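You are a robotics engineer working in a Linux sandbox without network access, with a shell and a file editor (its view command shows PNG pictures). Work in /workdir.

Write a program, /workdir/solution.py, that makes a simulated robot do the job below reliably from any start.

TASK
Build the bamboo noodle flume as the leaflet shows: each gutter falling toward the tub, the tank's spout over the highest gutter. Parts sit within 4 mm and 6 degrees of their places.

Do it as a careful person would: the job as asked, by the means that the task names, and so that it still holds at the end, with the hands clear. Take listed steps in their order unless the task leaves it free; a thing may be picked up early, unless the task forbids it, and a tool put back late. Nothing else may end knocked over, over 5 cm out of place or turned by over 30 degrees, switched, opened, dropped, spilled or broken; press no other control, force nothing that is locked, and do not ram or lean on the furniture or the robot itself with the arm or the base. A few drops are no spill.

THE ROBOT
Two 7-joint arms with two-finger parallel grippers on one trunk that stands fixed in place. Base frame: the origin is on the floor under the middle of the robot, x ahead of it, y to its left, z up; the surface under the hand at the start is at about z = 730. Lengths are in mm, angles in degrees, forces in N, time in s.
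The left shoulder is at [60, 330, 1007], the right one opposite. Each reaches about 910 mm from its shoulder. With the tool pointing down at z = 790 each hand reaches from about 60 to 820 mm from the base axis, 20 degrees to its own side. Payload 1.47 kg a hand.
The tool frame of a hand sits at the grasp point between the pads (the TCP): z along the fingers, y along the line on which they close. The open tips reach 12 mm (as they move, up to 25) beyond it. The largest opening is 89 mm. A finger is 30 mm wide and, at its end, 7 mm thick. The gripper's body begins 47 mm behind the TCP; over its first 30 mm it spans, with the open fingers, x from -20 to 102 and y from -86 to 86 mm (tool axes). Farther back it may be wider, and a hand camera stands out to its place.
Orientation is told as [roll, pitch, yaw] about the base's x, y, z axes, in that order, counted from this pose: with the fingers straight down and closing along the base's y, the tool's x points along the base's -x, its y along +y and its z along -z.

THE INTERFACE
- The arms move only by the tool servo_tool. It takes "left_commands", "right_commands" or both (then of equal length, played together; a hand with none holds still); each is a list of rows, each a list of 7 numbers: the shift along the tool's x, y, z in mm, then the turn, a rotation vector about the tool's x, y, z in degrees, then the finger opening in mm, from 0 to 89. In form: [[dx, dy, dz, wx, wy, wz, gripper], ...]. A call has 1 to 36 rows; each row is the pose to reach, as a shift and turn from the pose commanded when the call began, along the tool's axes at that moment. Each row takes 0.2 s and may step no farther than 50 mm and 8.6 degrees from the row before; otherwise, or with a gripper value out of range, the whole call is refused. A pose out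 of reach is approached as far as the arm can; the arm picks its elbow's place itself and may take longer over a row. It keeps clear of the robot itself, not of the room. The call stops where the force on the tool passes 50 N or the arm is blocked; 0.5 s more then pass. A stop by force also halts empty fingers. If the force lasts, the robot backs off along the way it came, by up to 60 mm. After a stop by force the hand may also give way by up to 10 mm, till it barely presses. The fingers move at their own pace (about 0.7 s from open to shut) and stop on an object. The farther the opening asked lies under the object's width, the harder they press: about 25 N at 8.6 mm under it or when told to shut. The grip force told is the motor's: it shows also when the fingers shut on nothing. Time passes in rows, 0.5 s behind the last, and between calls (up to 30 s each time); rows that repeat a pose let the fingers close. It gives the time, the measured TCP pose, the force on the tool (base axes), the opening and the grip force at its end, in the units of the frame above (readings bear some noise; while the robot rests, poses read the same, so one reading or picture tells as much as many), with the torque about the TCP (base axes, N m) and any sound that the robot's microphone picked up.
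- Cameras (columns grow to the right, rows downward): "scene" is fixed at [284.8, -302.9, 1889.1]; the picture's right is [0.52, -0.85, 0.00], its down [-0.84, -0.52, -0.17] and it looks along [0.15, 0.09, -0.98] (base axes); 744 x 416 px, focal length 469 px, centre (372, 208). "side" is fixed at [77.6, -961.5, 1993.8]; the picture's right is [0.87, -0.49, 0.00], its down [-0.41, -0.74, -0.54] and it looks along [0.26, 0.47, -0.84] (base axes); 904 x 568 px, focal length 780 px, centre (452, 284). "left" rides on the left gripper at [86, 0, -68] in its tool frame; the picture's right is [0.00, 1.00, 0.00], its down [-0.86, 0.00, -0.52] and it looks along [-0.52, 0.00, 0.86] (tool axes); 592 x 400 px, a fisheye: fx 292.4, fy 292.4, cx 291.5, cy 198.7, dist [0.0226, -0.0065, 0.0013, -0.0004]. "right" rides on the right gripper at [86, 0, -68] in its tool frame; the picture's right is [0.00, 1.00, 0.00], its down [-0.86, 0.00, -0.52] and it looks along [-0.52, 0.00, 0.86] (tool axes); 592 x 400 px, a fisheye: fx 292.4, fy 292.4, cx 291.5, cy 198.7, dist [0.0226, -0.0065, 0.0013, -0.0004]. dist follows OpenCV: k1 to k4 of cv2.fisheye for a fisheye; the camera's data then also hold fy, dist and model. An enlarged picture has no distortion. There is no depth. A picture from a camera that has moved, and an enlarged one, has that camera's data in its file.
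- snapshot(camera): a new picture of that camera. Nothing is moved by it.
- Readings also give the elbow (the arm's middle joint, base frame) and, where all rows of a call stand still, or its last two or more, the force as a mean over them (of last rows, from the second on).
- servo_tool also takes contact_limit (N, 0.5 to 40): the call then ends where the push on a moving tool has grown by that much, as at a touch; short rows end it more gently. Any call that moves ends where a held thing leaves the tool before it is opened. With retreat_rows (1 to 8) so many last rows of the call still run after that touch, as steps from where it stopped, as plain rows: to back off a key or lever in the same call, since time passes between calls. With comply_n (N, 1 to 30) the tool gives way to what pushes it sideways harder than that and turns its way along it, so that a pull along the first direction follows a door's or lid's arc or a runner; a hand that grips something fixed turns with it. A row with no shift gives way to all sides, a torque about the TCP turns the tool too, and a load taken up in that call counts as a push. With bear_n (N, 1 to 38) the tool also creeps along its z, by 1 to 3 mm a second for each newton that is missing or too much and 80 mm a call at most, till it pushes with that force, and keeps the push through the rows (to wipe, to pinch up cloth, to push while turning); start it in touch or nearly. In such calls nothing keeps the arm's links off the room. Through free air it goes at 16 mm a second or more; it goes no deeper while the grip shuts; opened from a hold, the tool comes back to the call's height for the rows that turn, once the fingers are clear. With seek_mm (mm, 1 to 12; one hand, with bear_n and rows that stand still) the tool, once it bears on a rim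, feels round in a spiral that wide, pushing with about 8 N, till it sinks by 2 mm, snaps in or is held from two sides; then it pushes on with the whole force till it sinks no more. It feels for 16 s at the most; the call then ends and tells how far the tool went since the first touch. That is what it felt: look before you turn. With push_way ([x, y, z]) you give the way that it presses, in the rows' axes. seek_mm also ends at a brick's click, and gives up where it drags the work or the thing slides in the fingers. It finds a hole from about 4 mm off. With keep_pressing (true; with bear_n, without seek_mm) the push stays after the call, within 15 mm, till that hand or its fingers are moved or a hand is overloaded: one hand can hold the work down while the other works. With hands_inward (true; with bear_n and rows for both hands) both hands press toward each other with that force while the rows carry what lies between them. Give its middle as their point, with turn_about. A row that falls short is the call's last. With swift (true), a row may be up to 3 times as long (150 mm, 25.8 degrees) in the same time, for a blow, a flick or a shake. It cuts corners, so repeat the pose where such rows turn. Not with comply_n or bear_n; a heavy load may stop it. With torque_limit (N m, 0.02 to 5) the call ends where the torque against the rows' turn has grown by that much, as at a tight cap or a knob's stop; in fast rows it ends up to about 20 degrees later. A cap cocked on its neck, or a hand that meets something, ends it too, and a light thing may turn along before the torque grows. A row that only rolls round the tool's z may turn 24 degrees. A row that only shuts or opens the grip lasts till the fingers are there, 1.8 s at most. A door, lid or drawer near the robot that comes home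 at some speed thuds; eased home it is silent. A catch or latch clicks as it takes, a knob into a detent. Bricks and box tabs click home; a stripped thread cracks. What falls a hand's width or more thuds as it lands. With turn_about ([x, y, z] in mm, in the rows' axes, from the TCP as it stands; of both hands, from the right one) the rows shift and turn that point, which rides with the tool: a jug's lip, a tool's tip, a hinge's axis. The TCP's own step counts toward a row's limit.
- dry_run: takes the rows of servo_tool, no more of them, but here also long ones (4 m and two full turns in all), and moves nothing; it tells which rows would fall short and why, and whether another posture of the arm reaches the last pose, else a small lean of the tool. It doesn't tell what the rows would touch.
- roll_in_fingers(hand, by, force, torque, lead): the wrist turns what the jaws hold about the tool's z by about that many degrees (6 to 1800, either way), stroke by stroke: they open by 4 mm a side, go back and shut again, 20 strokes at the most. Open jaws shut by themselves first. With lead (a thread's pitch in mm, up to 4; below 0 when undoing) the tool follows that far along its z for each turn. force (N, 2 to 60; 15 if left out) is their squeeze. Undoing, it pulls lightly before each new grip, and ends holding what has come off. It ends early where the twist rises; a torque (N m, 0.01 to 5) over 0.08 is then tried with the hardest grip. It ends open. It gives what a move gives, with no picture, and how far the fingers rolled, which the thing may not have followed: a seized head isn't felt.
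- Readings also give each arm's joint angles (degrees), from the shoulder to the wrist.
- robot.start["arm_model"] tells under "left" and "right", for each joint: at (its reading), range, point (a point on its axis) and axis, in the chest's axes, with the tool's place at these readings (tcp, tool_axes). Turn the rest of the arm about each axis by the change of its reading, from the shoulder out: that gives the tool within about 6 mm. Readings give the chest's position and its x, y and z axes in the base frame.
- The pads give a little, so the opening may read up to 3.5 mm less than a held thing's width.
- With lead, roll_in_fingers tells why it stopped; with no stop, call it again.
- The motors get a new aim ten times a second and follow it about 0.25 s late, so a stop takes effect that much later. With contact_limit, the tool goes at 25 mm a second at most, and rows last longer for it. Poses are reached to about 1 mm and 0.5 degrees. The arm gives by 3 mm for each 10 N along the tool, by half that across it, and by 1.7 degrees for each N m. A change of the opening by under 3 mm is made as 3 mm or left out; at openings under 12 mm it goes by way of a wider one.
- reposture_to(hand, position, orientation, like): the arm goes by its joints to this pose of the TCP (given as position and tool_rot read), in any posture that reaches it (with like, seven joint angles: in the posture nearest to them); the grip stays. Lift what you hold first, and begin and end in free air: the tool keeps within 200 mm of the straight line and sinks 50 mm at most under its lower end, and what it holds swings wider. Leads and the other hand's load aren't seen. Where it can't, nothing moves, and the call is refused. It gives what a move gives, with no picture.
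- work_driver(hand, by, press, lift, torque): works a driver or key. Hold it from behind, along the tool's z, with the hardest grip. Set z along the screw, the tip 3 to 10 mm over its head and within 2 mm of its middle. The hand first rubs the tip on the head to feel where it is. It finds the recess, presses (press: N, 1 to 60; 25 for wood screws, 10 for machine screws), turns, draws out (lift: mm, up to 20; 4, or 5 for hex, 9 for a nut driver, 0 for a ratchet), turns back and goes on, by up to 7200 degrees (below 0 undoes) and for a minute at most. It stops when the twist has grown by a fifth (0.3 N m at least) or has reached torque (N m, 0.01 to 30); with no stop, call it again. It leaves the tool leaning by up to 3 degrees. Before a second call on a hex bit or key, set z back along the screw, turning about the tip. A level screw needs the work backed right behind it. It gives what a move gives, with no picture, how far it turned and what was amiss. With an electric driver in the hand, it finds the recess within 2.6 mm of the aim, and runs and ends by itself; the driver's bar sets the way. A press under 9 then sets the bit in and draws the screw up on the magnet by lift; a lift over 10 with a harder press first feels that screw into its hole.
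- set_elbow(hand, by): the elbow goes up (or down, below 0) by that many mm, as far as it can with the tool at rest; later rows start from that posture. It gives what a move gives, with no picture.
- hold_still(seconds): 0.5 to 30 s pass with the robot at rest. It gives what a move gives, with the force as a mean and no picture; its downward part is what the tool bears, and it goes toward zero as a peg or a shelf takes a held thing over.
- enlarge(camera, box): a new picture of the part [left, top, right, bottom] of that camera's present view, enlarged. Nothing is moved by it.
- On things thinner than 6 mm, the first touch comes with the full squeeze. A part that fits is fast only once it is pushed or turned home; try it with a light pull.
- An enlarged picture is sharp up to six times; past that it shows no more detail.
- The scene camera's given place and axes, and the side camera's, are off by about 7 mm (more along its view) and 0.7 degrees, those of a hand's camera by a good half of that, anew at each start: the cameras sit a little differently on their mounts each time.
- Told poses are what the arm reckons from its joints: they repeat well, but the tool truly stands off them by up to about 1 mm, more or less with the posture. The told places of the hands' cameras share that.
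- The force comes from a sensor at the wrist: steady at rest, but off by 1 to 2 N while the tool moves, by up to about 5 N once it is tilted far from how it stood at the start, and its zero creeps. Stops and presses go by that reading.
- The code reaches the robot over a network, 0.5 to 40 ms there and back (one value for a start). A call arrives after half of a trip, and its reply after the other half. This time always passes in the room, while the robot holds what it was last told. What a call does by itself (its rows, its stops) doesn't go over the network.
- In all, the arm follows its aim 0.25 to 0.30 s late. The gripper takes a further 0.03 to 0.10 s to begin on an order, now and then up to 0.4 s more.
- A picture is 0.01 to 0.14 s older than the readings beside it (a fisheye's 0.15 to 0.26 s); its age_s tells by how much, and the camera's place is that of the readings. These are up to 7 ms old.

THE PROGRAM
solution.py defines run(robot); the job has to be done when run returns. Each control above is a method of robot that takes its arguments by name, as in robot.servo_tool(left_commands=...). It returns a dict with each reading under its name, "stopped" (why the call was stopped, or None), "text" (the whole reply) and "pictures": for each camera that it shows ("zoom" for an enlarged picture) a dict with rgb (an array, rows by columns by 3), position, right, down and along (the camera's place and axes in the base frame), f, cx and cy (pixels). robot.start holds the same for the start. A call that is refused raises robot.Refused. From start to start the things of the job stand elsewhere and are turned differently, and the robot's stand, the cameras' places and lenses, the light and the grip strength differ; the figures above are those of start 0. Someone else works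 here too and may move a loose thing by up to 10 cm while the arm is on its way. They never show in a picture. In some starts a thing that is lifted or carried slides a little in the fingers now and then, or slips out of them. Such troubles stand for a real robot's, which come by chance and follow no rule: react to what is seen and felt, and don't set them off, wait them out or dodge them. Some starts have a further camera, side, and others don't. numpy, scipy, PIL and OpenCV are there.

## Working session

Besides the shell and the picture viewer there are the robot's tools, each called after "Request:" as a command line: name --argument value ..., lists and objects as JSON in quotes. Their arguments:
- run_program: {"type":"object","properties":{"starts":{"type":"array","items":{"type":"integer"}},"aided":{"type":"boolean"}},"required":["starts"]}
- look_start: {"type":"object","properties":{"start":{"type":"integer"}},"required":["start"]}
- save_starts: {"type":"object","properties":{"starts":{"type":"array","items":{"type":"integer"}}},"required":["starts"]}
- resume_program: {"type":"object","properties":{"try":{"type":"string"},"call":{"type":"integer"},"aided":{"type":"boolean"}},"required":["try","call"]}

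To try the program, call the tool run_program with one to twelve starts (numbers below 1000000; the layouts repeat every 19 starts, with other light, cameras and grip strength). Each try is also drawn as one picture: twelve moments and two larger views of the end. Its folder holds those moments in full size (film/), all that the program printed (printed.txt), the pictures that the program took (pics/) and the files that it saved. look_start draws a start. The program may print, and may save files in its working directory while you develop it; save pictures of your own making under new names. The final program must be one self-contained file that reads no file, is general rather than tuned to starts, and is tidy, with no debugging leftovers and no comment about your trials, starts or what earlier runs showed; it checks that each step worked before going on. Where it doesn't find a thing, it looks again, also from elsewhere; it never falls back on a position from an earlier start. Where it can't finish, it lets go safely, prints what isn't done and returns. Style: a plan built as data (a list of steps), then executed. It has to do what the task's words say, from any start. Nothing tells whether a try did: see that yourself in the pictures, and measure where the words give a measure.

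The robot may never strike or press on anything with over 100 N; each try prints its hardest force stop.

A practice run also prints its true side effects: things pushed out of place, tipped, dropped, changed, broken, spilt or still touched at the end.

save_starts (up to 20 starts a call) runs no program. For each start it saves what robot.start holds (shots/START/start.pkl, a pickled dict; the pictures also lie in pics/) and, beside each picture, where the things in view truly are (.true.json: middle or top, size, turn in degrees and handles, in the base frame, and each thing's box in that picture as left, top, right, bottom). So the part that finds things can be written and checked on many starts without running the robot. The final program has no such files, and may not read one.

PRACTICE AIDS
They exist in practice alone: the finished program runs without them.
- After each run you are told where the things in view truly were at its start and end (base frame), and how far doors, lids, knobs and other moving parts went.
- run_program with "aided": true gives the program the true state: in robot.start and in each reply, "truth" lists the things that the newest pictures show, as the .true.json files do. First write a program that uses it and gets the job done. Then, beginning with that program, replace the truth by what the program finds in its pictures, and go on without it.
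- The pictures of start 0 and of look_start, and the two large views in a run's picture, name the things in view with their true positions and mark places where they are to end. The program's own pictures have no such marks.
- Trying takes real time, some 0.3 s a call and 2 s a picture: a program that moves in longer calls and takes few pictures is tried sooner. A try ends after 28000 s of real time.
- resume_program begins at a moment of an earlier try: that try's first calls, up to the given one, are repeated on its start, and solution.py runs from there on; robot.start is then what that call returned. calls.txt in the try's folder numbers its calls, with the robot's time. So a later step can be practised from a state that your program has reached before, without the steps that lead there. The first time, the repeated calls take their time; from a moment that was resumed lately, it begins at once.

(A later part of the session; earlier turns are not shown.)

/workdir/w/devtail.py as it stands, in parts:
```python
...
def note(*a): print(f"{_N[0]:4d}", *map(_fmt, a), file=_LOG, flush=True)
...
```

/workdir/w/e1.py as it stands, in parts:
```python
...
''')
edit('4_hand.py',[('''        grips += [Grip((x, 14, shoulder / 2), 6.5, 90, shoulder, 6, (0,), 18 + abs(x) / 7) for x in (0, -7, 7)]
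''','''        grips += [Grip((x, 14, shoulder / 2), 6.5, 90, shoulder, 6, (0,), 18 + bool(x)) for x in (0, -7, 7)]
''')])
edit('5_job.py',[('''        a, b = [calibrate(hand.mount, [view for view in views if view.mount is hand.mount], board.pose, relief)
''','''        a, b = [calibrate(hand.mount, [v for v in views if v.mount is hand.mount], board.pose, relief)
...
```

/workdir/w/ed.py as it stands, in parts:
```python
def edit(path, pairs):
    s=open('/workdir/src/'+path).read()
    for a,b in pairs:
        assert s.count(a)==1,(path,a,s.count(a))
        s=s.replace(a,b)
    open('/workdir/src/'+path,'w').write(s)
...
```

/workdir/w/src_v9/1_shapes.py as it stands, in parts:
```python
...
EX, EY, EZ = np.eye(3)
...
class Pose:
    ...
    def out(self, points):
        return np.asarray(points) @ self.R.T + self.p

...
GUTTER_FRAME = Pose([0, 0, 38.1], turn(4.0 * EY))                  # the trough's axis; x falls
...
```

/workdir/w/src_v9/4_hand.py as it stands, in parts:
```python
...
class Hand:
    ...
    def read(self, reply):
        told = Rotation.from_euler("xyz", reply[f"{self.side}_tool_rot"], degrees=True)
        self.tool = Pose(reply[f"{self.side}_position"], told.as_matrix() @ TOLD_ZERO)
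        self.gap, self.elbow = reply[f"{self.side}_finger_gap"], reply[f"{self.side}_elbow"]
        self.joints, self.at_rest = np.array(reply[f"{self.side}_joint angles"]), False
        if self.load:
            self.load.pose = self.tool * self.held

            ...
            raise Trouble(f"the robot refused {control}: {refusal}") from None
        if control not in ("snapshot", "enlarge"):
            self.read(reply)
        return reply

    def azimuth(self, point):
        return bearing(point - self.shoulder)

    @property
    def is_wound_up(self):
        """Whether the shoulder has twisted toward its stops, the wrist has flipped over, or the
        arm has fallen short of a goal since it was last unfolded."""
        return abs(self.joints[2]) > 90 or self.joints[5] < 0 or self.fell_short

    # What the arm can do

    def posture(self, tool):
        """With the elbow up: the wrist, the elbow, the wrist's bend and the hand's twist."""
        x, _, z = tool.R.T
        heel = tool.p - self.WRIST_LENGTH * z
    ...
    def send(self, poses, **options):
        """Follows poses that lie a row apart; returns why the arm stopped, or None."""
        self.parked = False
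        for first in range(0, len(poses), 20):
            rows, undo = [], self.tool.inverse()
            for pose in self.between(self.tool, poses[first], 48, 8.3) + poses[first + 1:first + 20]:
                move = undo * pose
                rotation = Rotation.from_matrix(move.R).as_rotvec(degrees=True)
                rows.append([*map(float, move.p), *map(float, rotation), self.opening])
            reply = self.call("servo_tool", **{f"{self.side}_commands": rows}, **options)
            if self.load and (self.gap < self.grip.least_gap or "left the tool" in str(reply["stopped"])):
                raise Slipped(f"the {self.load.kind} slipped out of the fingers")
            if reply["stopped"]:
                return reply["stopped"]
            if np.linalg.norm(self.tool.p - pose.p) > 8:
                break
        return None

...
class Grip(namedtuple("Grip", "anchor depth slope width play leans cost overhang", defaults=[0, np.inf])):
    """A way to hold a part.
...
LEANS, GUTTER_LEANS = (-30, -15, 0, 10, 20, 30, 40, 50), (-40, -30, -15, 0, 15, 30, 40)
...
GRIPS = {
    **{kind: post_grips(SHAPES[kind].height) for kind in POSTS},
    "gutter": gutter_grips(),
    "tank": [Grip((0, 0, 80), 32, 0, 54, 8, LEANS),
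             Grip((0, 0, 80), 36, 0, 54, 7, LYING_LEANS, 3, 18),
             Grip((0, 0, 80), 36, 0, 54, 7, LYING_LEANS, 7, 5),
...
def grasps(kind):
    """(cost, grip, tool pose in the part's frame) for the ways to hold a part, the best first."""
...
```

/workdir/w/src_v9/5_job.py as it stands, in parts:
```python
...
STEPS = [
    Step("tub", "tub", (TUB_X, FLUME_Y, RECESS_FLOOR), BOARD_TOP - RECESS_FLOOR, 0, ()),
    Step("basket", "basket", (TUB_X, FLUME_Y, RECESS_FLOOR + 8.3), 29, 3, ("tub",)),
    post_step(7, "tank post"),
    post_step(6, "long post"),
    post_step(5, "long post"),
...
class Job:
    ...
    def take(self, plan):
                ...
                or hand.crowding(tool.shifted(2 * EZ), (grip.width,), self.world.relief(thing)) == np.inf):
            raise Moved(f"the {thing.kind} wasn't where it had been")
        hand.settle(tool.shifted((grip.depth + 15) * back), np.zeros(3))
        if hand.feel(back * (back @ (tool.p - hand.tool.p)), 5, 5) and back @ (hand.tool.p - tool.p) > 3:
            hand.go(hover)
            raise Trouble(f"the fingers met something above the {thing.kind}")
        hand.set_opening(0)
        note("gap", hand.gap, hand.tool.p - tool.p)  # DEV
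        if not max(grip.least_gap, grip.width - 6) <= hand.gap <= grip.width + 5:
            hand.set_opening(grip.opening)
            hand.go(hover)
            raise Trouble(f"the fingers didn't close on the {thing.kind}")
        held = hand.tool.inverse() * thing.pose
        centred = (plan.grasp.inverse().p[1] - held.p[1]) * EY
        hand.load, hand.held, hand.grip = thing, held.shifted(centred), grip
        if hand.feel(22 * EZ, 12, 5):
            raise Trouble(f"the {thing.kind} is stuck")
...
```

```bash
cd /workdir; sed -n 1379p solution.py; cat w/names.py; cat w/ed.py
```

```text
    grips += [Grip(GUTTER_FRAME.out(x * EX), 15, 0, 44, 7, GUTTER_LEANS, 2 + abs(x) / 30) for x in (0, -50, 50)]
import ast,sys,builtins,re,collections
src=open('/workdir/solution.py').read(); tree=ast.parse(src)
defined=set(dir(builtins)); used=collections.Counter(); attrs=collections.Counter(); defs=[]
for n in ast.walk(tree):
    if isinstance(n,(ast.FunctionDef,ast.ClassDef)): defined.add(n.name); defs.append(n.name)
    elif isinstance(n,ast.Name):
        if isinstance(n.ctx,ast.Store): defined.add(n.id)
        else: used[n.id]+=1
    elif isinstance(n,ast.arg): defined.add(n.arg)
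    elif isinstance(n,ast.alias): defined.add((n.asname or n.name).split('.')[0]); defs.append((n.asname or n.name))
    elif isinstance(n,ast.ExceptHandler) and n.name: defined.add(n.name)
    elif isinstance(n,ast.Attribute) and isinstance(n.ctx,ast.Load): attrs[n.attr]+=1
print('undefined',[u for u in used if u not in defined])
top=[t.id for n in tree.body if isinstance(n,ast.Assign) for x in n.targets for t in ast.walk(x) if isinstance(t,ast.Name)]
print('unused',[d for d in defs+top if not used[d] and not attrs[d] and not d.startswith('__')])
print('long',[(i+1,len(l)) for i,l in enumerate(src.splitlines()) if len(l)>110 and 'DEV' not in l][:20])
def edit(path, pairs):
    s=open('/workdir/src/'+path).read()
    for a,b in pairs:
        assert s.count(a)==1,(path,a,s.count(a))
        s=s.replace(a,b)
    open('/workdir/src/'+path,'w').write(s)
def between(path,a,b,new):
    s=open('/workdir/src/'+path).read(); i=s.index(a); j=s.index(b,i+1) if b else len(s)
    open('/workdir/src/'+path,'w').write(s[:i]+new+s[j:])
```

```bash
cd /workdir/w; python3 - <<'E'
from ed import *
edit('4_hand.py',[("""    grips += [Grip(GUTTER_FRAME.out(x * EX), 15, 0, 44, 7, GUTTER_LEANS, 2 + abs(x) / 30) for x in (0, -50, 50)]
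""","""    grips += [Grip(GUTTER_FRAME.out(x * EX), 15, 0, 44, 7, GUTTER_LEANS, 2 + abs(x) / 30)
              for x in (0, -50, 50)]
""")])
E
cd ..; python3 w/build.py final; python3 w/names.py; python3 w/build.py drop '{"gutter":0.9,None:0}'
```

```text
2061 lines
undefined []
unused ['run']
long []
2144 lines
```

Request:
run_program --starts '[102,103,99,100]' --aided true

```text
start 102: the program ran to its end; ended at 1584 s after 1113 calls; force stops 0; side effects: none; picture: runs/028_start102/film.png
truly, at the start (base frame, mm): flume board middle [637.0, -300.0, 740.0], turned -90.0 degrees; tank post middle [515.0, -124.0, 817.0], turned -91.0 degrees; long post middle [510.0, -404.0, 801.0], turned -91.0 degrees; long post middle [513.0, -236.0, 801.0], turned -91.0 degrees; medium post middle [571.0, -681.0, 778.0], turned -148.0 degrees; medium post middle [508.0, -579.0, 778.0], turned -24.0 degrees; short post middle [509.0, -50.0, 762.0], turned 142.0 degrees; short post middle [770.0, -461.0, 762.0], turned -55.0 degrees; bamboo gutter middle [434.0, -101.0, 752.0], turned -90.0 degrees; bamboo gutter middle [402.0, -290.0, 752.0], turned -98.0 degrees; bamboo gutter middle [410.0, -472.0, 752.0], turned -79.0 degrees; bamboo tank middle [574.0, 189.0, 770.0], turned 85.0 degrees; tank lid middle [513.0, 82.0, 743.0], turned -38.0 degrees; noodle tub middle [730.0, -700.0, 749.0], turned 165.0 degrees; straining basket middle [542.0, -789.0, 752.0], turned -1.0 degrees; dipping cup middle [728.0, 131.0, 758.0], turned -82.0 degrees
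truly, at the end (base frame, mm): flume board middle [637.0, -300.0, 740.0], turned -90.0 degrees; tank post middle [661.0, -25.0, 817.0], turned -81.0 degrees; long post middle [661.0, -179.0, 801.0], turned -71.0 degrees; long post middle [659.0, -99.0, 801.0], turned -51.0 degrees; medium post middle [660.0, -239.0, 785.0], turned -49.0 degrees; medium post middle [660.0, -319.0, 785.0], turned 10.0 degrees; short post middle [661.0, -459.0, 769.0], turned 33.0 degrees; short post middle [660.0, -380.0, 769.0], turned 25.0 degrees; bamboo gutter middle [661.0, -278.0, 844.0], turned -90.0 degrees; bamboo gutter middle [660.0, -138.0, 876.0], turned -90.0 degrees; bamboo gutter middle [660.0, -418.0, 812.0], turned -90.0 degrees; bamboo tank middle [661.0, -40.0, 926.0], turned -92.0 degrees; tank lid middle [661.0, -24.0, 972.0], turned -49.0 degrees; noodle tub middle [660.0, -540.0, 762.0], turned -156.0 degrees; straining basket middle [662.0, -540.0, 772.0], turned 31.0 degrees; dipping cup middle [593.0, -349.0, 771.0], turned -135.0 degrees
lowest gutter: the gutter was dropped on purpose
lowest gutter: the gutter wasn't where it had been
middle gutter: the gutter was dropped on purpose
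middle gutter: the gutter was dropped on purpose
tank: the tank slipped out of the fingers
first cup: the cup slipped out of the fingers
second cup: the cup slipped out of the fingers
The flume is built.

start 103: the program ran to its end; ended at 1489 s after 1073 calls; force stops 0; side effects: none; picture: runs/028_start103/film.png
truly, at the start (base frame, mm): flume board middle [587.0, -150.0, 740.0], turned -90.0 degrees; tank post middle [444.0, 32.0, 817.0], turned -89.0 degrees; long post middle [451.0, -248.0, 801.0], turned -89.0 degrees; long post middle [447.0, -80.0, 801.0], turned -89.0 degrees; medium post middle [452.0, -304.0, 785.0], turned -89.0 degrees; medium post middle [448.0, -136.0, 785.0], turned -89.0 degrees; short post middle [728.0, 66.0, 762.0], turned 128.0 degrees; short post middle [449.0, -192.0, 769.0], turned -89.0 degrees; bamboo gutter middle [353.0, 51.0, 752.0], turned -94.0 degrees; bamboo gutter middle [359.0, -163.0, 752.0], turned -96.0 degrees; bamboo gutter middle [347.0, -343.0, 752.0], turned -93.0 degrees; bamboo tank middle [703.0, 284.0, 770.0], turned 85.0 degrees; tank lid middle [382.0, 221.0, 743.0], turned 61.0 degrees; noodle tub middle [815.0, -527.0, 749.0], turned -65.0 degrees; straining basket middle [399.0, -584.0, 752.0], turned -112.0 degrees; dipping cup middle [513.0, 211.0, 758.0], turned 107.0 degrees
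truly, at the end (base frame, mm): flume board middle [587.0, -150.0, 740.0], turned -90.0 degrees; tank post middle [610.0, 125.0, 817.0], turned -69.0 degrees; long post middle [609.0, -29.0, 801.0], turned -58.0 degrees; long post middle [610.0, 52.0, 801.0], turned -99.0 degrees; medium post middle [609.0, -169.0, 785.0], turned -43.0 degrees; medium post middle [610.0, -89.0, 785.0], turned -99.0 degrees; short post middle [609.0, -309.0, 769.0], turned 158.0 degrees; short post middle [610.0, -229.0, 769.0], turned 39.0 degrees; bamboo gutter middle [610.0, -268.0, 812.0], turned -90.0 degrees; bamboo gutter middle [610.0, 12.0, 876.0], turned -91.0 degrees; bamboo gutter middle [609.0, -129.0, 844.0], turned -90.0 degrees; bamboo tank middle [610.0, 111.0, 926.0], turned -90.0 degrees; tank lid middle [610.0, 125.0, 972.0], turned 61.0 degrees; noodle tub middle [611.0, -391.0, 762.0], turned -24.0 degrees; straining basket middle [611.0, -390.0, 772.0], turned -75.0 degrees; dipping cup middle [544.0, -59.0, 771.0], turned 63.0 degrees
basket: the basket wasn't where it had been
lowest gutter: the gutter was dropped on purpose
post 3: the medium post isn't in its place
lowest gutter: the gutter was dropped on purpose
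middle gutter: the gutter was dropped on purpose
The flume is built.

start 99: the program ran to its end; ended at 1488 s after 1055 calls; force stops 0; side effects: none; picture: runs/028_start99/film.png
truly, at the start (base frame, mm): flume board middle [687.0, -150.0, 740.0], turned -90.0 degrees; tank post middle [550.0, 18.0, 817.0], turned -90.0 degrees; long post middle [550.0, -262.0, 801.0], turned -90.0 degrees; long post middle [550.0, -94.0, 801.0], turned -90.0 degrees; medium post middle [544.0, -382.0, 778.0], turned -127.0 degrees; medium post middle [472.0, -482.0, 778.0], turned 77.0 degrees; short post middle [550.0, -38.0, 769.0], turned -90.0 degrees; short post middle [798.0, -96.0, 762.0], turned 179.0 degrees; bamboo gutter middle [461.0, 89.0, 752.0], turned 94.0 degrees; bamboo gutter middle [468.0, -111.0, 752.0], turned -77.0 degrees; bamboo gutter middle [474.0, -326.0, 752.0], turned -93.0 degrees; bamboo tank middle [628.0, 223.0, 770.0], turned 75.0 degrees; tank lid middle [528.0, 268.0, 743.0], turned 80.0 degrees; noodle tub middle [817.0, -555.0, 749.0], turned 79.0 degrees; straining basket middle [619.0, -626.0, 752.0], turned 1.0 degrees; dipping cup middle [558.0, 109.0, 758.0], turned -97.0 degrees
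truly, at the end (base frame, mm): flume board middle [687.0, -150.0, 740.0], turned -90.0 degrees; tank post middle [709.0, 125.0, 817.0], turned -80.0 degrees; long post middle [710.0, -29.0, 801.0], turned -81.0 degrees; long post middle [709.0, 50.0, 801.0], turned -30.0 degrees; medium post middle [710.0, -89.0, 785.0], turned -7.0 degrees; medium post middle [710.0, -170.0, 785.0], turned 108.0 degrees; short post middle [710.0, -229.0, 769.0], turned -50.0 degrees; short post middle [710.0, -310.0, 769.0], turned -123.0 degrees; bamboo gutter middle [710.0, 12.0, 876.0], turned -90.0 degrees; bamboo gutter middle [710.0, -269.0, 812.0], turned -90.0 degrees; bamboo gutter middle [710.0, -128.0, 844.0], turned -90.0 degrees; bamboo tank middle [710.0, 111.0, 926.0], turned -89.0 degrees; tank lid middle [711.0, 125.0, 972.0], turned 138.0 degrees; noodle tub middle [711.0, -390.0, 762.0], turned 146.0 degrees; straining basket middle [710.0, -391.0, 772.0], turned 21.0 degrees; dipping cup middle [644.0, -60.0, 771.0], turned -147.0 degrees
tub: the tub wasn't where it had been
lowest gutter: the gutter was dropped on purpose
lowest gutter: the gutter was dropped on purpose
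middle gutter: the gutter was dropped on purpose
middle gutter: the gutter slipped out of the fingers
The flume is built.

start 100: the program ran to its end; ended at 1460 s after 1077 calls; force stops 0; side effects: none; picture: runs/028_start100/film.png
truly, at the start (base frame, mm): flume board middle [537.0, -250.0, 740.0], turned -90.0 degrees; tank post middle [408.0, -63.0, 817.0], turned -89.0 degrees; long post middle [410.0, -342.0, 801.0], turned -89.0 degrees; long post middle [409.0, -174.0, 801.0], turned -89.0 degrees; medium post middle [536.0, -750.0, 778.0], turned 100.0 degrees; medium post middle [409.0, -230.0, 785.0], turned -89.0 degrees; short post middle [501.0, 109.0, 762.0], turned -154.0 degrees; short post middle [654.0, -336.0, 762.0], turned 61.0 degrees; bamboo gutter middle [298.0, -22.0, 752.0], turned -87.0 degrees; bamboo gutter middle [344.0, -225.0, 752.0], turned -91.0 degrees; bamboo gutter middle [313.0, -475.0, 752.0], turned -88.0 degrees; bamboo tank middle [597.0, 197.0, 770.0], turned -12.0 degrees; tank lid middle [442.0, 203.0, 743.0], turned 61.0 degrees; noodle tub middle [721.0, -657.0, 749.0], turned 158.0 degrees; straining basket middle [421.0, -707.0, 752.0], turned 146.0 degrees; dipping cup middle [375.0, 63.0, 758.0], turned 70.0 degrees
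truly, at the end (base frame, mm): flume board middle [537.0, -250.0, 740.0], turned -90.0 degrees; tank post middle [560.0, 25.0, 817.0], turned -69.0 degrees; long post middle [561.0, -129.0, 801.0], turned -70.0 degrees; long post middle [560.0, -49.0, 801.0], turned -80.0 degrees; medium post middle [560.0, -189.0, 785.0], turned -150.0 degrees; medium post middle [560.0, -269.0, 785.0], turned -100.0 degrees; short post middle [560.0, -409.0, 769.0], turned 66.0 degrees; short post middle [560.0, -329.0, 769.0], turned 130.0 degrees; bamboo gutter middle [560.0, -368.0, 812.0], turned -90.0 degrees; bamboo gutter middle [560.0, -89.0, 876.0], turned -90.0 degrees; bamboo gutter middle [560.0, -228.0, 844.0], turned -90.0 degrees; bamboo tank middle [561.0, 11.0, 926.0], turned -90.0 degrees; tank lid middle [560.0, 26.0, 972.0], turned 50.0 degrees; noodle tub middle [561.0, -490.0, 762.0], turned 135.0 degrees; straining basket middle [561.0, -490.0, 772.0], turned 175.0 degrees; dipping cup middle [493.0, -159.0, 771.0], turned 14.0 degrees
tub: the tub wasn't where it had been
lowest gutter: the gutter was dropped on purpose
lowest gutter: the gutter wasn't where it had been
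middle gutter: the gutter was dropped on purpose
highest gutter: the gutter was dropped on purpose
highest gutter: the gutter wasn't where it had been
The flume is built.
```

```bash
cd /workdir; for s in 102 103 99 100; do echo == $s; grep -nE "DROP|SLIP|scrutiny|afar|plan .*gutter$|TROUBLE|ASIDE" runs/028_start$s/log.txt | cut -c1-190; done
```

```text
== 102
195: 411 plan lowest gutter right 1.12 True (434,-101,765 h90 l-0 r0) (660,-418,825 h90 l-0 r0) gutter
201: 425 DROP gutter <gutter [492.6 -183.7 800.2] y-89.9 t3>
202: 425 SLIP <gutter [492.6 -183.7 800.2] y-89.9 t3> (494,-185,835 h90 l0 r-1)
218: 444 scrutiny <gutter [429.7 -127.3 742.6] y-94.9 t77> 0.93
219: 444 TROUBLE lowest gutter the gutter was dropped on purpose
228: 458 plan lowest gutter right 1.22 True (410,-472,765 h-79 l-0 r0) (660,-419,825 h-90 l-0 r0) gutter
246: 482 scrutiny <gutter [402.7 -558.7 730.2] y-78.5 t0> 0.99
247: 482 TROUBLE lowest gutter the gutter wasn't where it had been
250: 488 plan lowest gutter right 0.95 True (403,-559,764 h-79 l-0 r0) (660,-419,825 h-90 l-0 r0) gutter
268: 523 plan middle gutter right 1.62 True (400,-293,764 h81 l-0 r0) (659,-278,857 h90 l-0 r0) gutter
274: 534 DROP gutter <gutter [501.9 -287.5 800.1] y-95.4 t3>
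275: 534 SLIP <gutter [501.9 -287.5 800.1] y-95.4 t3> (500,-288,834 h85 l-0 r2)
287: 553 scrutiny <gutter [425.6 -283.5 751.2] y94.7 t85> 0.52
288: 553 afar <gutter [422.2 -284.5 741.8] y-83.9 t74> 0.85
289: 553 TROUBLE middle gutter the gutter was dropped on purpose
299: 566 plan middle gutter right 11.75 False (385,-119,779 h89 l-30 r-56) (450,-605,783 h2 l-26 r21) gutter
313: 600 plan middle gutter right 0.79 True (447,-580,765 h-0 l-0 r0) (660,-278,857 h90 l-0 r0) gutter
319: 612 DROP gutter <gutter [589.0 -377.5 860.1] y-119.9 t1>
320: 612 SLIP <gutter [589.0 -377.5 860.1] y-119.9 t1> (590,-379,894 h60 l-0 r-1)
340: 630 scrutiny <gutter [583.3 -396.3 750.0] y-117.6 t5> 0.95
341: 630 TROUBLE middle gutter the gutter was dropped on purpose
356: 654 plan middle gutter right 9.47 False (562,-437,794 h-118 l5 r-2) (497,-580,772 h-0 l-0 r0) gutter
376: 695 plan middle gutter right 0.87 True (446,-580,764 h0 l-0 r0) (660,-278,857 h-90 l-0 r0) gutter
392: 721 plan highest gutter right 18.30 False (387,-334,781 h-80 l-40 r53) (382,-273,779 h92 l-44 r-21) gutter
406: 758 plan highest gutter right 1.63 True (408,-321,764 h-90 l-0 r0) (660,-138,889 h90 l-0 r0) gutter
431: 808 SLIP <tank [572.0 170.4 800.3] y84.4 t0> (574,172,874 h10 l-30 r0)
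439: 827 scrutiny <tank [522.7 186.6 757.3] y82.4 t90> 0.96
440: 827 TROUBLE tank the tank slipped out of the fingers
484: 925 SLIP <cup [729.6 126.8 827.9] y0.1 t2> (720,104,892 h-10 l20 r6)
493: 944 scrutiny <cup [699.9 122.7 751.3] y-172.5 t84> 0.92
494: 944 TROUBLE first cup the cup slipped out of the fingers
522:1008 SLIP <cup [566.8 132.8 824.1] y176.1 t81> (538,191,851 h112 l-37 r28)
527:1027 scrutiny <cup [597.9 134.3 730.0] y0.0 t0> 1.00
528:1027 TROUBLE second cup the cup slipped out of the fingers
== 103
62: 136 scrutiny <basket [376.9 -665.5 731.6] y0.0 t1> 1.00
63: 136 TROUBLE basket the basket wasn't where it had been
213: 436 plan lowest gutter right 0.78 True (349,52,766 h86 l-0 r0) (609,-268,826 h90 l-0 r0) gutter
219: 451 DROP gutter <gutter [608.7 -267.3 848.9] y-90.1 t0>
220: 451 SLIP <gutter [608.7 -267.3 848.9] y-90.1 t0> (609,-267,883 h90 l-0 r-4)
242: 473 scrutiny <gutter [575.4 -218.5 749.7] y-74.8 t6> 0.93
243: 473 TROUBLE lowest gutter the gutter was dropped on purpose
261: 504 scrutiny <medium post [614.3 -154.8 741.3] y-89.9 t12> 0.49
262: 504 afar <medium post [606.8 -168.6 740.7] y-104.4 t9> 0.99
263: 504 TROUBLE post 3 the medium post isn't in its place
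292: 561 plan post 3 right 9.75 False (557,-171,800 h105 l-0 r-8) (368,70,779 h90 l-0 r0) gutter
330: 644 plan lowest gutter right 1.46 True (356,-163,765 h84 l-0 r0) (608,-267,825 h90 l-0 r0) gutter
336: 656 DROP gutter <gutter [451.9 -202.4 800.2] y-93.9 t1>
337: 656 SLIP <gutter [451.9 -202.4 800.2] y-93.9 t1> (453,-204,835 h87 l-0 r-1)
354: 675 scrutiny <gutter [390.0 -181.4 735.5] y118.1 t3> 0.95
355: 675 TROUBLE lowest gutter the gutter was dropped on purpose
364: 691 plan lowest gutter right 1.53 True (366,20,765 h90 l-0 r0) (608,-267,825 h90 l-0 r0) gutter
382: 725 plan middle gutter right 1.94 True (345,-340,769 h87 l-15 r0) (608,-125,860 h90 l-15 r0) gutter
388: 736 DROP gutter <gutter [408.0 -292.1 800.8] y-93.0 t0>
389: 736 SLIP <gutter [408.0 -292.1 800.8] y-93.0 t0> (408,-290,837 h88 l-15 r0)
412: 757 scrutiny <gutter [341.2 -331.1 731.9] y-75.9 t1> 0.95
413: 757 TROUBLE middle gutter the gutter was dropped on purpose
416: 761 plan middle gutter right 1.86 True (341,-334,769 h-76 l-15 r0) (608,-129,860 h-90 l-15 r0) gutter
434: 800 plan highest gutter left 6.38 False (396,-185,780 h-62 l-4 r-1) (388,120,776 h-0 l-0 r0) gutter
448: 834 plan highest gutter left 0.92 True (386,121,765 h0 l-0 r0) (607,13,889 h-90 l-0 r0) gutter
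== 99
36: 100 scrutiny <tub [802.5 -629.5 730.1] y-0.0 t0> 1.00
37: 100 TROUBLE tub the tub wasn't where it had been
202: 442 plan lowest gutter right 1.00 True (462,91,765 h94 l-0 r0) (711,-268,825 h-90 l-0 r0) gutter
208: 456 DROP gutter <gutter [572.4 -69.1 811.4] y12.3 t0>
209: 456 SLIP <gutter [572.4 -69.1 811.4] y12.3 t0> (573,-68,846 h12 l0 r-0)
223: 475 scrutiny <gutter [552.1 -42.2 749.2] y29.3 t25> 0.97
224: 475 TROUBLE lowest gutter the gutter was dropped on purpose
237: 496 plan lowest gutter right 5.97 False (546,-24,791 h31 l-5 r-24) (664,-560,776 h-0 l-0 r0) gutter
251: 536 plan lowest gutter right 0.81 True (664,-556,765 h0 l-0 r0) (709,-269,824 h-90 l-0 r0) gutter
257: 550 DROP gutter <gutter [677.1 -472.9 818.7] y-26.0 t1>
258: 550 SLIP <gutter [677.1 -472.9 818.7] y-26.0 t1> (677,-473,852 h-26 l0 r-0)
267: 569 scrutiny <gutter [667.2 -552.7 770.2] y-14.2 t118> 0.60
268: 569 afar <gutter [667.7 -549.4 742.8] y-14.8 t76> 0.93
269: 569 TROUBLE lowest gutter the gutter was dropped on purpose
278: 587 plan lowest gutter right 1.79 True (469,-111,764 h103 l-0 r0) (711,-268,825 h90 l-0 r0) gutter
297: 624 plan middle gutter right 2.90 True (475,-328,768 h87 l15 r0) (711,-130,860 h90 l15 r0) gutter
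303: 638 DROP gutter <gutter [539.6 -273.5 801.2] y-92.6 t1>
304: 638 SLIP <gutter [539.6 -273.5 801.2] y-92.6 t1> (538,-275,839 h88 l15 r0)
322: 657 scrutiny <gutter [511.1 -303.8 745.2] y100.4 t26> 1.00
323: 657 TROUBLE middle gutter the gutter was dropped on purpose
330: 667 plan middle gutter right 8.11 False (530,-292,789 h-83 l23 r-25) (467,57,779 h90 l15 r0) gutter
337: 683 SLIP <gutter [507.0 -303.0 811.0] y99.9 t34> (529,-292,850 h-83 l23 r-24)
351: 702 scrutiny <gutter [521.8 -341.3 731.9] y-64.3 t8> 0.99
352: 702 TROUBLE middle gutter the gutter slipped out of the fingers
358: 714 plan middle gutter right 8.32 False (517,-347,780 h-64 l-15 r9) (467,63,779 h90 l-15 r0) gutter
372: 749 plan middle gutter right 2.02 True (466,63,768 h90 l-15 r0) (711,-130,860 h-90 l-15 r0) gutter
388: 782 plan highest gutter right 15.50 False (654,-591,780 h-11 l15 r55) (511,-298,782 h-88 l11 r-21) gutter
403: 822 plan highest gutter left 5.54 True (486,-297,780 h-90 l30 r0) (711,16,904 h-90 l30 r-0) gutter
== 100
44: 101 scrutiny <tub [709.8 -745.2 729.8] y-0.0 t0> 1.00
45: 101 TROUBLE tub the tub wasn't where it had been
209: 448 plan lowest gutter right 1.16 True (297,-24,765 h93 l-0 r0) (559,-370,825 h90 l-0 r0) gutter
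215: 463 DROP gutter <gutter [484.0 -271.9 837.7] y-89.2 t1>
216: 463 SLIP <gutter [484.0 -271.9 837.7] y-89.2 t1> (485,-272,872 h91 l-0 r-0)
237: 482 scrutiny <gutter [454.3 -238.3 749.4] y-88.7 t48> 0.79
238: 482 afar <gutter [454.2 -238.4 748.9] y-88.7 t47> 0.81
239: 482 TROUBLE lowest gutter the gutter was dropped on purpose
255: 507 plan lowest gutter left 10.70 False (434,-238,799 h-86 l-1 r26) (332,-21,779 h-88 l-4 r-21) gutter
295: 571 scrutiny <gutter [318.5 -22.3 731.0] y-91.0 t1> 0.97
296: 571 TROUBLE lowest gutter the gutter wasn't where it had been
299: 577 plan lowest gutter right 1.07 True (318,-22,764 h89 l-0 r0) (559,-370,825 h90 l-0 r0) gutter
317: 613 plan middle gutter right 2.26 True (311,-476,764 h-88 l-0 r0) (559,-230,857 h-90 l-0 r0) gutter
323: 628 DROP gutter <gutter [464.1 -322.8 828.3] y-89.1 t1>
324: 628 SLIP <gutter [464.1 -322.8 828.3] y-89.1 t1> (466,-323,863 h-89 l1 r1)
342: 647 scrutiny <gutter [425.4 -359.7 749.7] y-88.1 t1> 0.98
343: 647 TROUBLE middle gutter the gutter was dropped on purpose
358: 671 plan middle gutter right 1.24 True (426,-360,785 h92 l-0 r0) (559,-230,857 h90 l-0 r0) gutter
379: 717 plan highest gutter left 2.90 True (345,-224,779 h-91 l15 r0) (560,-87,903 h-90 l15 r0) gutter
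385: 734 DROP gutter <gutter [460.1 -152.9 838.5] y-90.0 t1>
386: 734 SLIP <gutter [460.1 -152.9 838.5] y-90.0 t1> (460,-150,887 h-90 l15 r-0)
407: 753 scrutiny <gutter [435.8 -177.9 748.0] y-90.0 t48> 0.98
408: 753 TROUBLE highest gutter the gutter was dropped on purpose
424: 779 plan highest gutter left 15.23 False (449,-177,790 h-93 l-1 r-10) (306,-120,768 h-93 l-5 r38) gutter
466: 842 scrutiny <gutter [328.8 -120.4 731.0] y-90.2 t1> 0.98
467: 842 TROUBLE highest gutter the gutter wasn't where it had been
470: 852 plan highest gutter left 1.74 True (330,-120,764 h-90 l-0 r0) (560,-90,889 h-90 l-0 r0) gutter
```

```bash
cd /workdir; sed -n '299,313p;392,406p' runs/028_start102/log.txt | cut -c1-200; echo; sed -n '388,403p' runs/028_start99/log.txt | cut -c1-200; echo; sed -n '255,299p;424,470p' runs/028_start100/log.txt | cut -c1-200
```

```text
 566 plan middle gutter right 11.75 False (385,-119,779 h89 l-30 r-56) (450,-605,783 h2 l-26 r21) gutter
 574   robot: 1.90 times; it has an f, cx and cy of its own
 574 confirm <gutter [428.9 -126.2 743.7] y-95.5 t76> 0.97 [-0.9 1.1 1.0]
 578 gap 4.30 [0.6 0.1 0.8]
 581   robot: 1.29 times; it has an f, cx and cy of its own
 581 load gutter 0.94 foot [-0.1 1.8 -1.4] rot [3.1 0.4 -2.0] 4.30
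 587   robot: 1.35 times; it has an f, cx and cy of its own
 587 load gutter 0.99 foot [-1.6 3.0 0.1] rot [0.5 -0.7 -0.4] 4.30
 589   robot: stopped in row 6 (right hand): the force on the tool changed by as much as was asked; the commanded pose now lies on the row's line, as far along as the tool got
 589 lowered gutter 0.56 [-0.1 0.1] (0, 0)
 591   robot: 1.34 times; it has an f, cx and cy of its own
 591 load gutter 1.00 foot [-0.1 0.3 -0.2] rot [0.6 -0.1 -0.3] 4.30
 600   robot: 2.28 times; it has an f, cx and cy of its own
 600 confirm <gutter [447.0 -580.2 730.2] y180.0 t0> 1.00 [0.4 -0.6 0.2]
 600 plan middle gutter right 0.79 True (447,-580,765 h-0 l-0 r0) (660,-278,857 h90 l-0 r0) gutter
 721 plan highest gutter right 18.30 False (387,-334,781 h-80 l-40 r53) (382,-273,779 h92 l-44 r-21) gutter
 728   robot: 3.23 times; it has an f, cx and cy of its own
 728 confirm <gutter [423.0 -284.4 742.9] y-84.1 t76> 0.96 [0.8 0.0 1.1]
 733 gap 4.70 [0.7 -0.2 -0.2]
 736   robot: 2.50 times; it has an f, cx and cy of its own
 736 load gutter 0.96 foot [-1.0 -0.9 -1.4] rot [-1.8 -0.1 2.2] 4.70
 742   robot: 2.49 times; it has an f, cx and cy of its own
 742 load gutter 0.94 foot [1.9 -0.9 1.4] rot [-1.5 -1.2 1.1] 4.30
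 746   robot: stopped in row 6 (right hand): the force on the tool changed by as much as was asked; the commanded pose now lies on the row's line, as far along as the tool got
 746 lowered gutter 1.08 [0.4 -0.4] (0, 0)
 748   robot: 2.38 times; it has an f, cx and cy of its own
 748 load gutter 0.96 foot [0.7 0.0 -0.0] rot [-0.9 -0.1 1.4] 4.30
 758   robot: 2.23 times; it has an f, cx and cy of its own
 758 confirm <gutter [408.1 -320.5 730.0] y90.1 t0> 1.00 [0.2 -0.8 -0.0]
 758 plan highest gutter right 1.63 True (408,-321,764 h-90 l-0 r0) (660,-138,889 h90 l-0 r0) gutter

 782 plan highest gutter right 15.50 False (654,-591,780 h-11 l15 r55) (511,-298,782 h-88 l11 r-21) gutter
 790   robot: 1.81 times; it has an f, cx and cy of its own
 790 confirm <gutter [667.5 -550.9 743.5] y-15.5 t76> 0.98 [-0.2 -1.4 0.7]
 796 gap 4.30 [-0.1 0.1 1.5]
 799   robot: 1.48 times; it has an f, cx and cy of its own
 799 load gutter 0.94 foot [0.4 -1.6 -1.5] rot [-3.2 -1.0 -0.9] 4.10
 805   robot: 1.50 times; it has an f, cx and cy of its own
 805 load gutter 0.98 foot [-1.5 -0.9 0.3] rot [-1.4 -0.7 -0.4] 4.10
 807   robot: stopped in row 6 (right hand): the force on the tool changed by as much as was asked; the commanded pose now lies on the row's line, as far along as the tool got
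 807 lowered gutter 0.22 [1.0 0.7] (0, 0)
 809   robot: 1.51 times; it has an f, cx and cy of its own
 809 load gutter 0.94 foot [0.4 -0.6 0.4] rot [-0.5 0.2 0.1] 4.10
 815 elbow right 94.27 4.55 [18.0 -59.0 -45.0 126.0 -45.0 93.0 42.0] [-38.0 -34.0 -16.0 130.0 -11.0 72.0 10.0] [0.5 -0.1 -0.4]
 822   robot: 2.29 times; it has an f, cx and cy of its own
 822 confirm <gutter [485.9 -301.0 729.9] y-90.0 t0> 1.00 [-1.3 -1.1 -0.1]
 822 plan highest gutter left 5.54 True (486,-297,780 h-90 l30 r0) (711,16,904 h-90 l30 r-0) gutter

 507 plan lowest gutter left 10.70 False (434,-238,799 h-86 l-1 r26) (332,-21,779 h-88 l-4 r-21) gutter
 517   robot: 1.73 times; it has an f, cx and cy of its own
 517 confirm <gutter [456.3 -237.8 748.7] y-88.7 t49> 0.98 [2.1 0.6 -0.3]
 520 gap 4.80 [0.5 -0.4 0.3]
 523   robot: 1.39 times; it has an f, cx and cy of its own
 523 load gutter 0.98 foot [0.2 -1.2 0.8] rot [-0.7 -0.2 0.1] 4.80
 526 elbow left 46.83 3.84 [-15.0 38.0 70.0 115.0 -22.0 69.0 -23.0] [15.0 19.0 34.0 116.0 2.0 65.0 -42.0] [0.1 -0.5 0.0]
 529   robot: 1.36 times; it has an f, cx and cy of its own
 529 load gutter 0.96 foot [-0.3 -4.1 -1.8] rot [-3.4 0.1 0.1] 4.80
 533   robot: 1.38 times; it has an f, cx and cy of its own
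 533 load gutter 0.98 foot [-0.7 -7.5 -5.1] rot [-8.4 0.0 -0.1] 4.80
 539   robot: 1.46 times; it has an f, cx and cy of its own
 539 load gutter 0.98 foot [-0.1 -0.2 -0.1] rot [-0.5 0.0 0.0] 4.80
 542 lowered gutter -5.62 [0.2 -0.9] (0, 0)
 544   robot: 1.46 times; it has an f, cx and cy of its own
 544 load gutter 0.98 foot [-0.1 0.2 0.2] rot [0.6 0.0 -0.0] 4.80
 555   robot: 2.37 times; it has an f, cx and cy of its own
 555 confirm <gutter [314.3 -22.5 730.1] y-91.0 t0> 0.53 [5.4 -1.7 0.1]
 564   guess 0.94 1.00 False <gutter [317.9 -22.2 730.0] y-91.0 t0> True
 564   guess 0.70 0.96 False <gutter [343.6 -226.5 730.0] y-90.5 t0> True
 564   guess 0.70 0.55 False <gutter [344.5 -181.2 730.0] y-90.8 t0> True
 564   guess 0.88 1.00 True <gutter [318.3 -22.2 729.9] y-91.1 t1> True
 564   guess 0.87 1.00 True <gutter [318.4 -16.9 730.4] y89.0 t8> True
 564   guess 0.86 0.49 True <gutter [291.8 -27.6 791.3] y85.0 t136> False
 564   guess 0.86 1.00 True <gutter [318.3 -22.2 730.0] y-91.1 t1> True
 564   guess 0.86 1.00 True <gutter [318.3 -22.2 730.0] y-91.1 t1> True
 564   guess 0.85 1.00 True <gutter [318.3 -22.2 730.0] y-91.1 t1> True
 564   guess 0.83 1.00 True <gutter [318.3 -22.2 730.0] y-91.1 t1> True
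 564   guess 0.83 1.00 True <gutter [318.6 -22.2 729.9] y-91.1 t1> True
 564   guess 0.83 0.57 True <gutter [344.8 -23.4 780.3] y-94.1 t137> False
 564   guess 0.83 1.00 True <gutter [318.3 -22.2 730.0] y-91.1 t1> True
 564   guess 0.83 0.53 True <gutter [311.9 -22.7 780.6] y-90.1 t174> False
 564   guess 0.83 0.52 True <gutter [344.1 -22.3 790.8] y-93.1 t134> False
 564   guess 0.82 0.52 True <gutter [327.3 -25.4 781.1] y-91.7 t165> False
 564   guess 0.82 0.54 True <gutter [344.4 -9.7 791.3] y-94.3 t137> False
 564   guess 0.82 0.88 True <gutter [324.9 -16.7 736.9] y-91.8 t11> True
 564   guess 0.81 0.54 True <gutter [291.0 -22.7 779.3] y-87.9 t138> True
 564 found <gutter [317.9 -22.2 730.0] y-91.0 t0>
 568   robot: 1.75 times; it has an f, cx and cy of its own
 571   robot: 1.88 times; it has an f, cx and cy of its own
 571 scrutiny <gutter [318.5 -22.3 731.0] y-91.0 t1> 0.97
 571 TROUBLE lowest gutter the gutter wasn't where it had been
 577   robot: 2.37 times; it has an f, cx and cy of its own
 577 confirm <gutter [317.7 -22.4 729.8] y-91.0 t0> 1.00 [-0.8 -0.2 -1.2]
 577 plan lowest gutter right 1.07 True (318,-22,764 h89 l-0 r0) (559,-370,825 h90 l-0 r0) gutter
 779 plan highest gutter left 15.23 False (449,-177,790 h-93 l-1 r-10) (306,-120,768 h-93 l-5 r38) gutter
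 789   robot: 1.72 times; it has an f, cx and cy of its own
 789 confirm <gutter [435.7 -177.9 748.4] y-90.0 t48> 0.97 [-0.1 -0.0 0.4]
 795 gap 7.20 [0.1 0.4 -0.5]
 798   robot: 1.31 times; it has an f, cx and cy of its own
 798 load gutter 0.99 foot [-0.1 10.0 -14.2] rot [19.5 -0.8 0.0] 4.10
 803   robot: 1.35 times; it has an f, cx and cy of its own
 803 load gutter 0.99 foot [0.1 2.1 0.3] rot [2.5 0.1 0.0] 4.10
 805   robot: stopped in row 6 (left hand): the force on the tool changed by as much as was asked; the commanded pose now lies on the row's line, as far along as the tool got
 805 lowered gutter 0.78 [0.2 0.1] (0, 0)
 807   robot: 1.35 times; it has an f, cx and cy of its own
 807 load gutter 0.97 foot [-0.2 7.6 -4.6] rot [7.8 -0.3 0.1] 4.10
 816 board 0.99 [0.0 -0.8 0.5]
 817   robot: 1.94 times; it has an f, cx and cy of its own
 817 verify middle gutter 0.96 [-0.8 -0.1 -0.1] [-0.3 -0.0 -0.1]
 820 board 0.98 [0.1 0.6 0.5]
 821   robot: 5.46 times; it has an f, cx and cy of its own
 821 verify post 5 0.98 [-0.0 0.4 0.1] [0.0 0.0 0.0]
 826   robot: 2.31 times; it has an f, cx and cy of its own
 826 confirm <gutter [331.7 -121.0 730.0] y-90.1 t0> 0.45 [-4.4 -1.4 -0.0]
 835   guess 0.93 0.99 False <gutter [328.0 -120.2 730.0] y-90.1 t0> True
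 835   guess 0.60 0.81 False <gutter [328.0 -128.7 730.0] y-90.1 t0> True
 835   guess 0.59 0.71 False <gutter [327.9 -91.1 730.0] y90.3 t0> True
 835   guess 0.89 0.99 True <gutter [328.0 -115.1 730.0] y89.9 t7> True
 835   guess 0.87 0.99 True <gutter [327.8 -120.4 729.6] y-90.1 t1> True
 835   guess 0.86 0.54 True <gutter [302.2 -121.4 773.9] y-86.6 t134> True
 835   guess 0.86 0.52 True <gutter [318.6 -120.9 779.1] y-88.7 t171> False
 835   guess 0.85 0.99 True <gutter [327.1 -115.1 729.7] y89.8 t8> True
 835   guess 0.84 0.49 True <gutter [303.2 -125.8 789.8] y84.6 t138> False
 835   guess 0.83 0.98 True <gutter [325.4 -120.4 729.3] y-89.8 t4> True
 835   guess 0.83 0.99 True <gutter [328.6 -120.4 729.9] y-90.1 t1> True
 835   guess 0.83 0.54 True <gutter [355.7 -121.1 781.7] y-93.0 t134> False
 835   guess 0.82 0.99 True <gutter [327.9 -115.1 730.0] y89.9 t7> True
 835   guess 0.82 0.84 True <gutter [334.5 -115.8 737.3] y-90.7 t10> True
 835   guess 0.82 0.48 True <gutter [320.2 -134.4 789.1] y87.1 t162> False
 835   guess 0.81 0.99 True <gutter [328.3 -120.4 729.8] y-90.1 t1> True
 835   guess 0.80 0.50 True <gutter [338.5 -128.8 797.0] y91.0 t160> False
 835   guess 0.80 0.53 True <gutter [355.6 -121.7 783.6] y-92.9 t133> False
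 835   guess 0.80 0.92 True <gutter [330.5 -120.1 731.3] y-90.4 t4> True
 835 found <gutter [328.0 -120.2 730.0] y-90.1 t0>
 839   robot: 1.75 times; it has an f, cx and cy of its own
 842   robot: 1.86 times; it has an f, cx and cy of its own
 842 scrutiny <gutter [328.8 -120.4 731.0] y-90.2 t1> 0.98
 842 TROUBLE highest gutter the gutter wasn't where it had been
 852   robot: 2.24 times; it has an f, cx and cy of its own
 852 confirm <gutter [329.6 -120.1 729.8] y-90.1 t0> 1.00 [0.8 0.2 -1.2]
 852 plan highest gutter left 1.74 True (330,-120,764 h-90 l-0 r0) (560,-90,889 h-90 l-0 r0) gutter
```

```bash
cd /workdir; cat runs/02[0-8]_*/log.txt 2>/dev/null | grep -E " load (tub|basket|cup|gutter|lid) " | awk '{k=$3; g=$NF; if (g<20) print k, int(g*2)/2}' | sort | uniq -c | sort -k2,2 -k3,3n; cat runs/02[0-8]_*/log.txt | grep -E " gap " | awk '{if ($3<3) print}' | head
```

```text
     15 basket 5
     24 basket 5.5
     48 basket 6
      9 cup 7.5
     19 cup 8
     23 cup 8.5
     48 cup 9
     39 cup 9.5
     12 cup 10
      1 cup 11
     11 gutter 4
      6 gutter 4.5
    100 lid 17
     12 tub 7
     24 tub 7.5
     61 tub 8
```

```bash
cd /workdir/w; python3 - <<'E'
from ed import *
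edit('4_hand.py',[('''    @property
    def least_gap(self):
        return max(self.width - 12, 0.3 * self.width)
''','''    def least_gap(self, give):
        """Fingers that shut farther have lost the part. A wall may turn till it lies flat in them."""
        return 2.0 if 0 < self.slope < 90 else self.width - give
'''),("self.gap < self.grip.least_gap or","self.gap < self.grip.least_gap(12) or")])
edit('5_job.py',[("if not max(grip.least_gap, grip.width - 6) <= hand.gap","if not grip.least_gap(6) <= hand.gap")])
E
cat > gtest.py <<'E'


STEPS[:] = [s for s in STEPS if s.name in ("post 2", "post 1", "lowest gutter")]
MOST_TRIES = 60
class _Many(dict):
    def __missing__(s, k): return -9
_dropped = _Many()
_plan_moves = plan_moves
_want = [0]
_all = GRIPS["gutter"]
def plan_moves(hands, thing, goals, relief, shunned=()):
    if thing.kind == "gutter":
        GRIPS["gutter"] = [g._replace(cost=g.cost - 8) if g.slope == SLOPES[_want[0] % len(SLOPES)] and thing.tilt > 35
                           else g._replace(cost=g.cost + 10) if thing.tilt > 35 else g for g in _all]
        grasps.cache_clear()
    return _plan_moves(hands, thing, goals, relief, shunned)
_take = Job.take
def _taking(self, plan):
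    note("GRIP", plan.grip.slope, plan.grip.depth, plan.thing)
    if plan.thing.tilt > 35: _want[0] += 1
    return _take(self, plan)
Job.take = _taking
_choose = Job.choose
def _choosing(self, things, goal, shunned, direct=True):
    lying = [t for t in things if t.tilt > 35]
    return (lying and _choose(self, lying, goal, shunned, direct)) or _choose(self, things, goal, shunned, direct)
Job.choose = _choosing
E
cd ..; python3 w/build.py drop '{"gutter":1.0,None:0}'; echo 'SLOPES = (51, 70, 38)' >> solution.py; cat w/gtest.py >> solution.py; python3 -c "compile(open('solution.py').read(),'s','exec')"
```

```text
2144 lines
```

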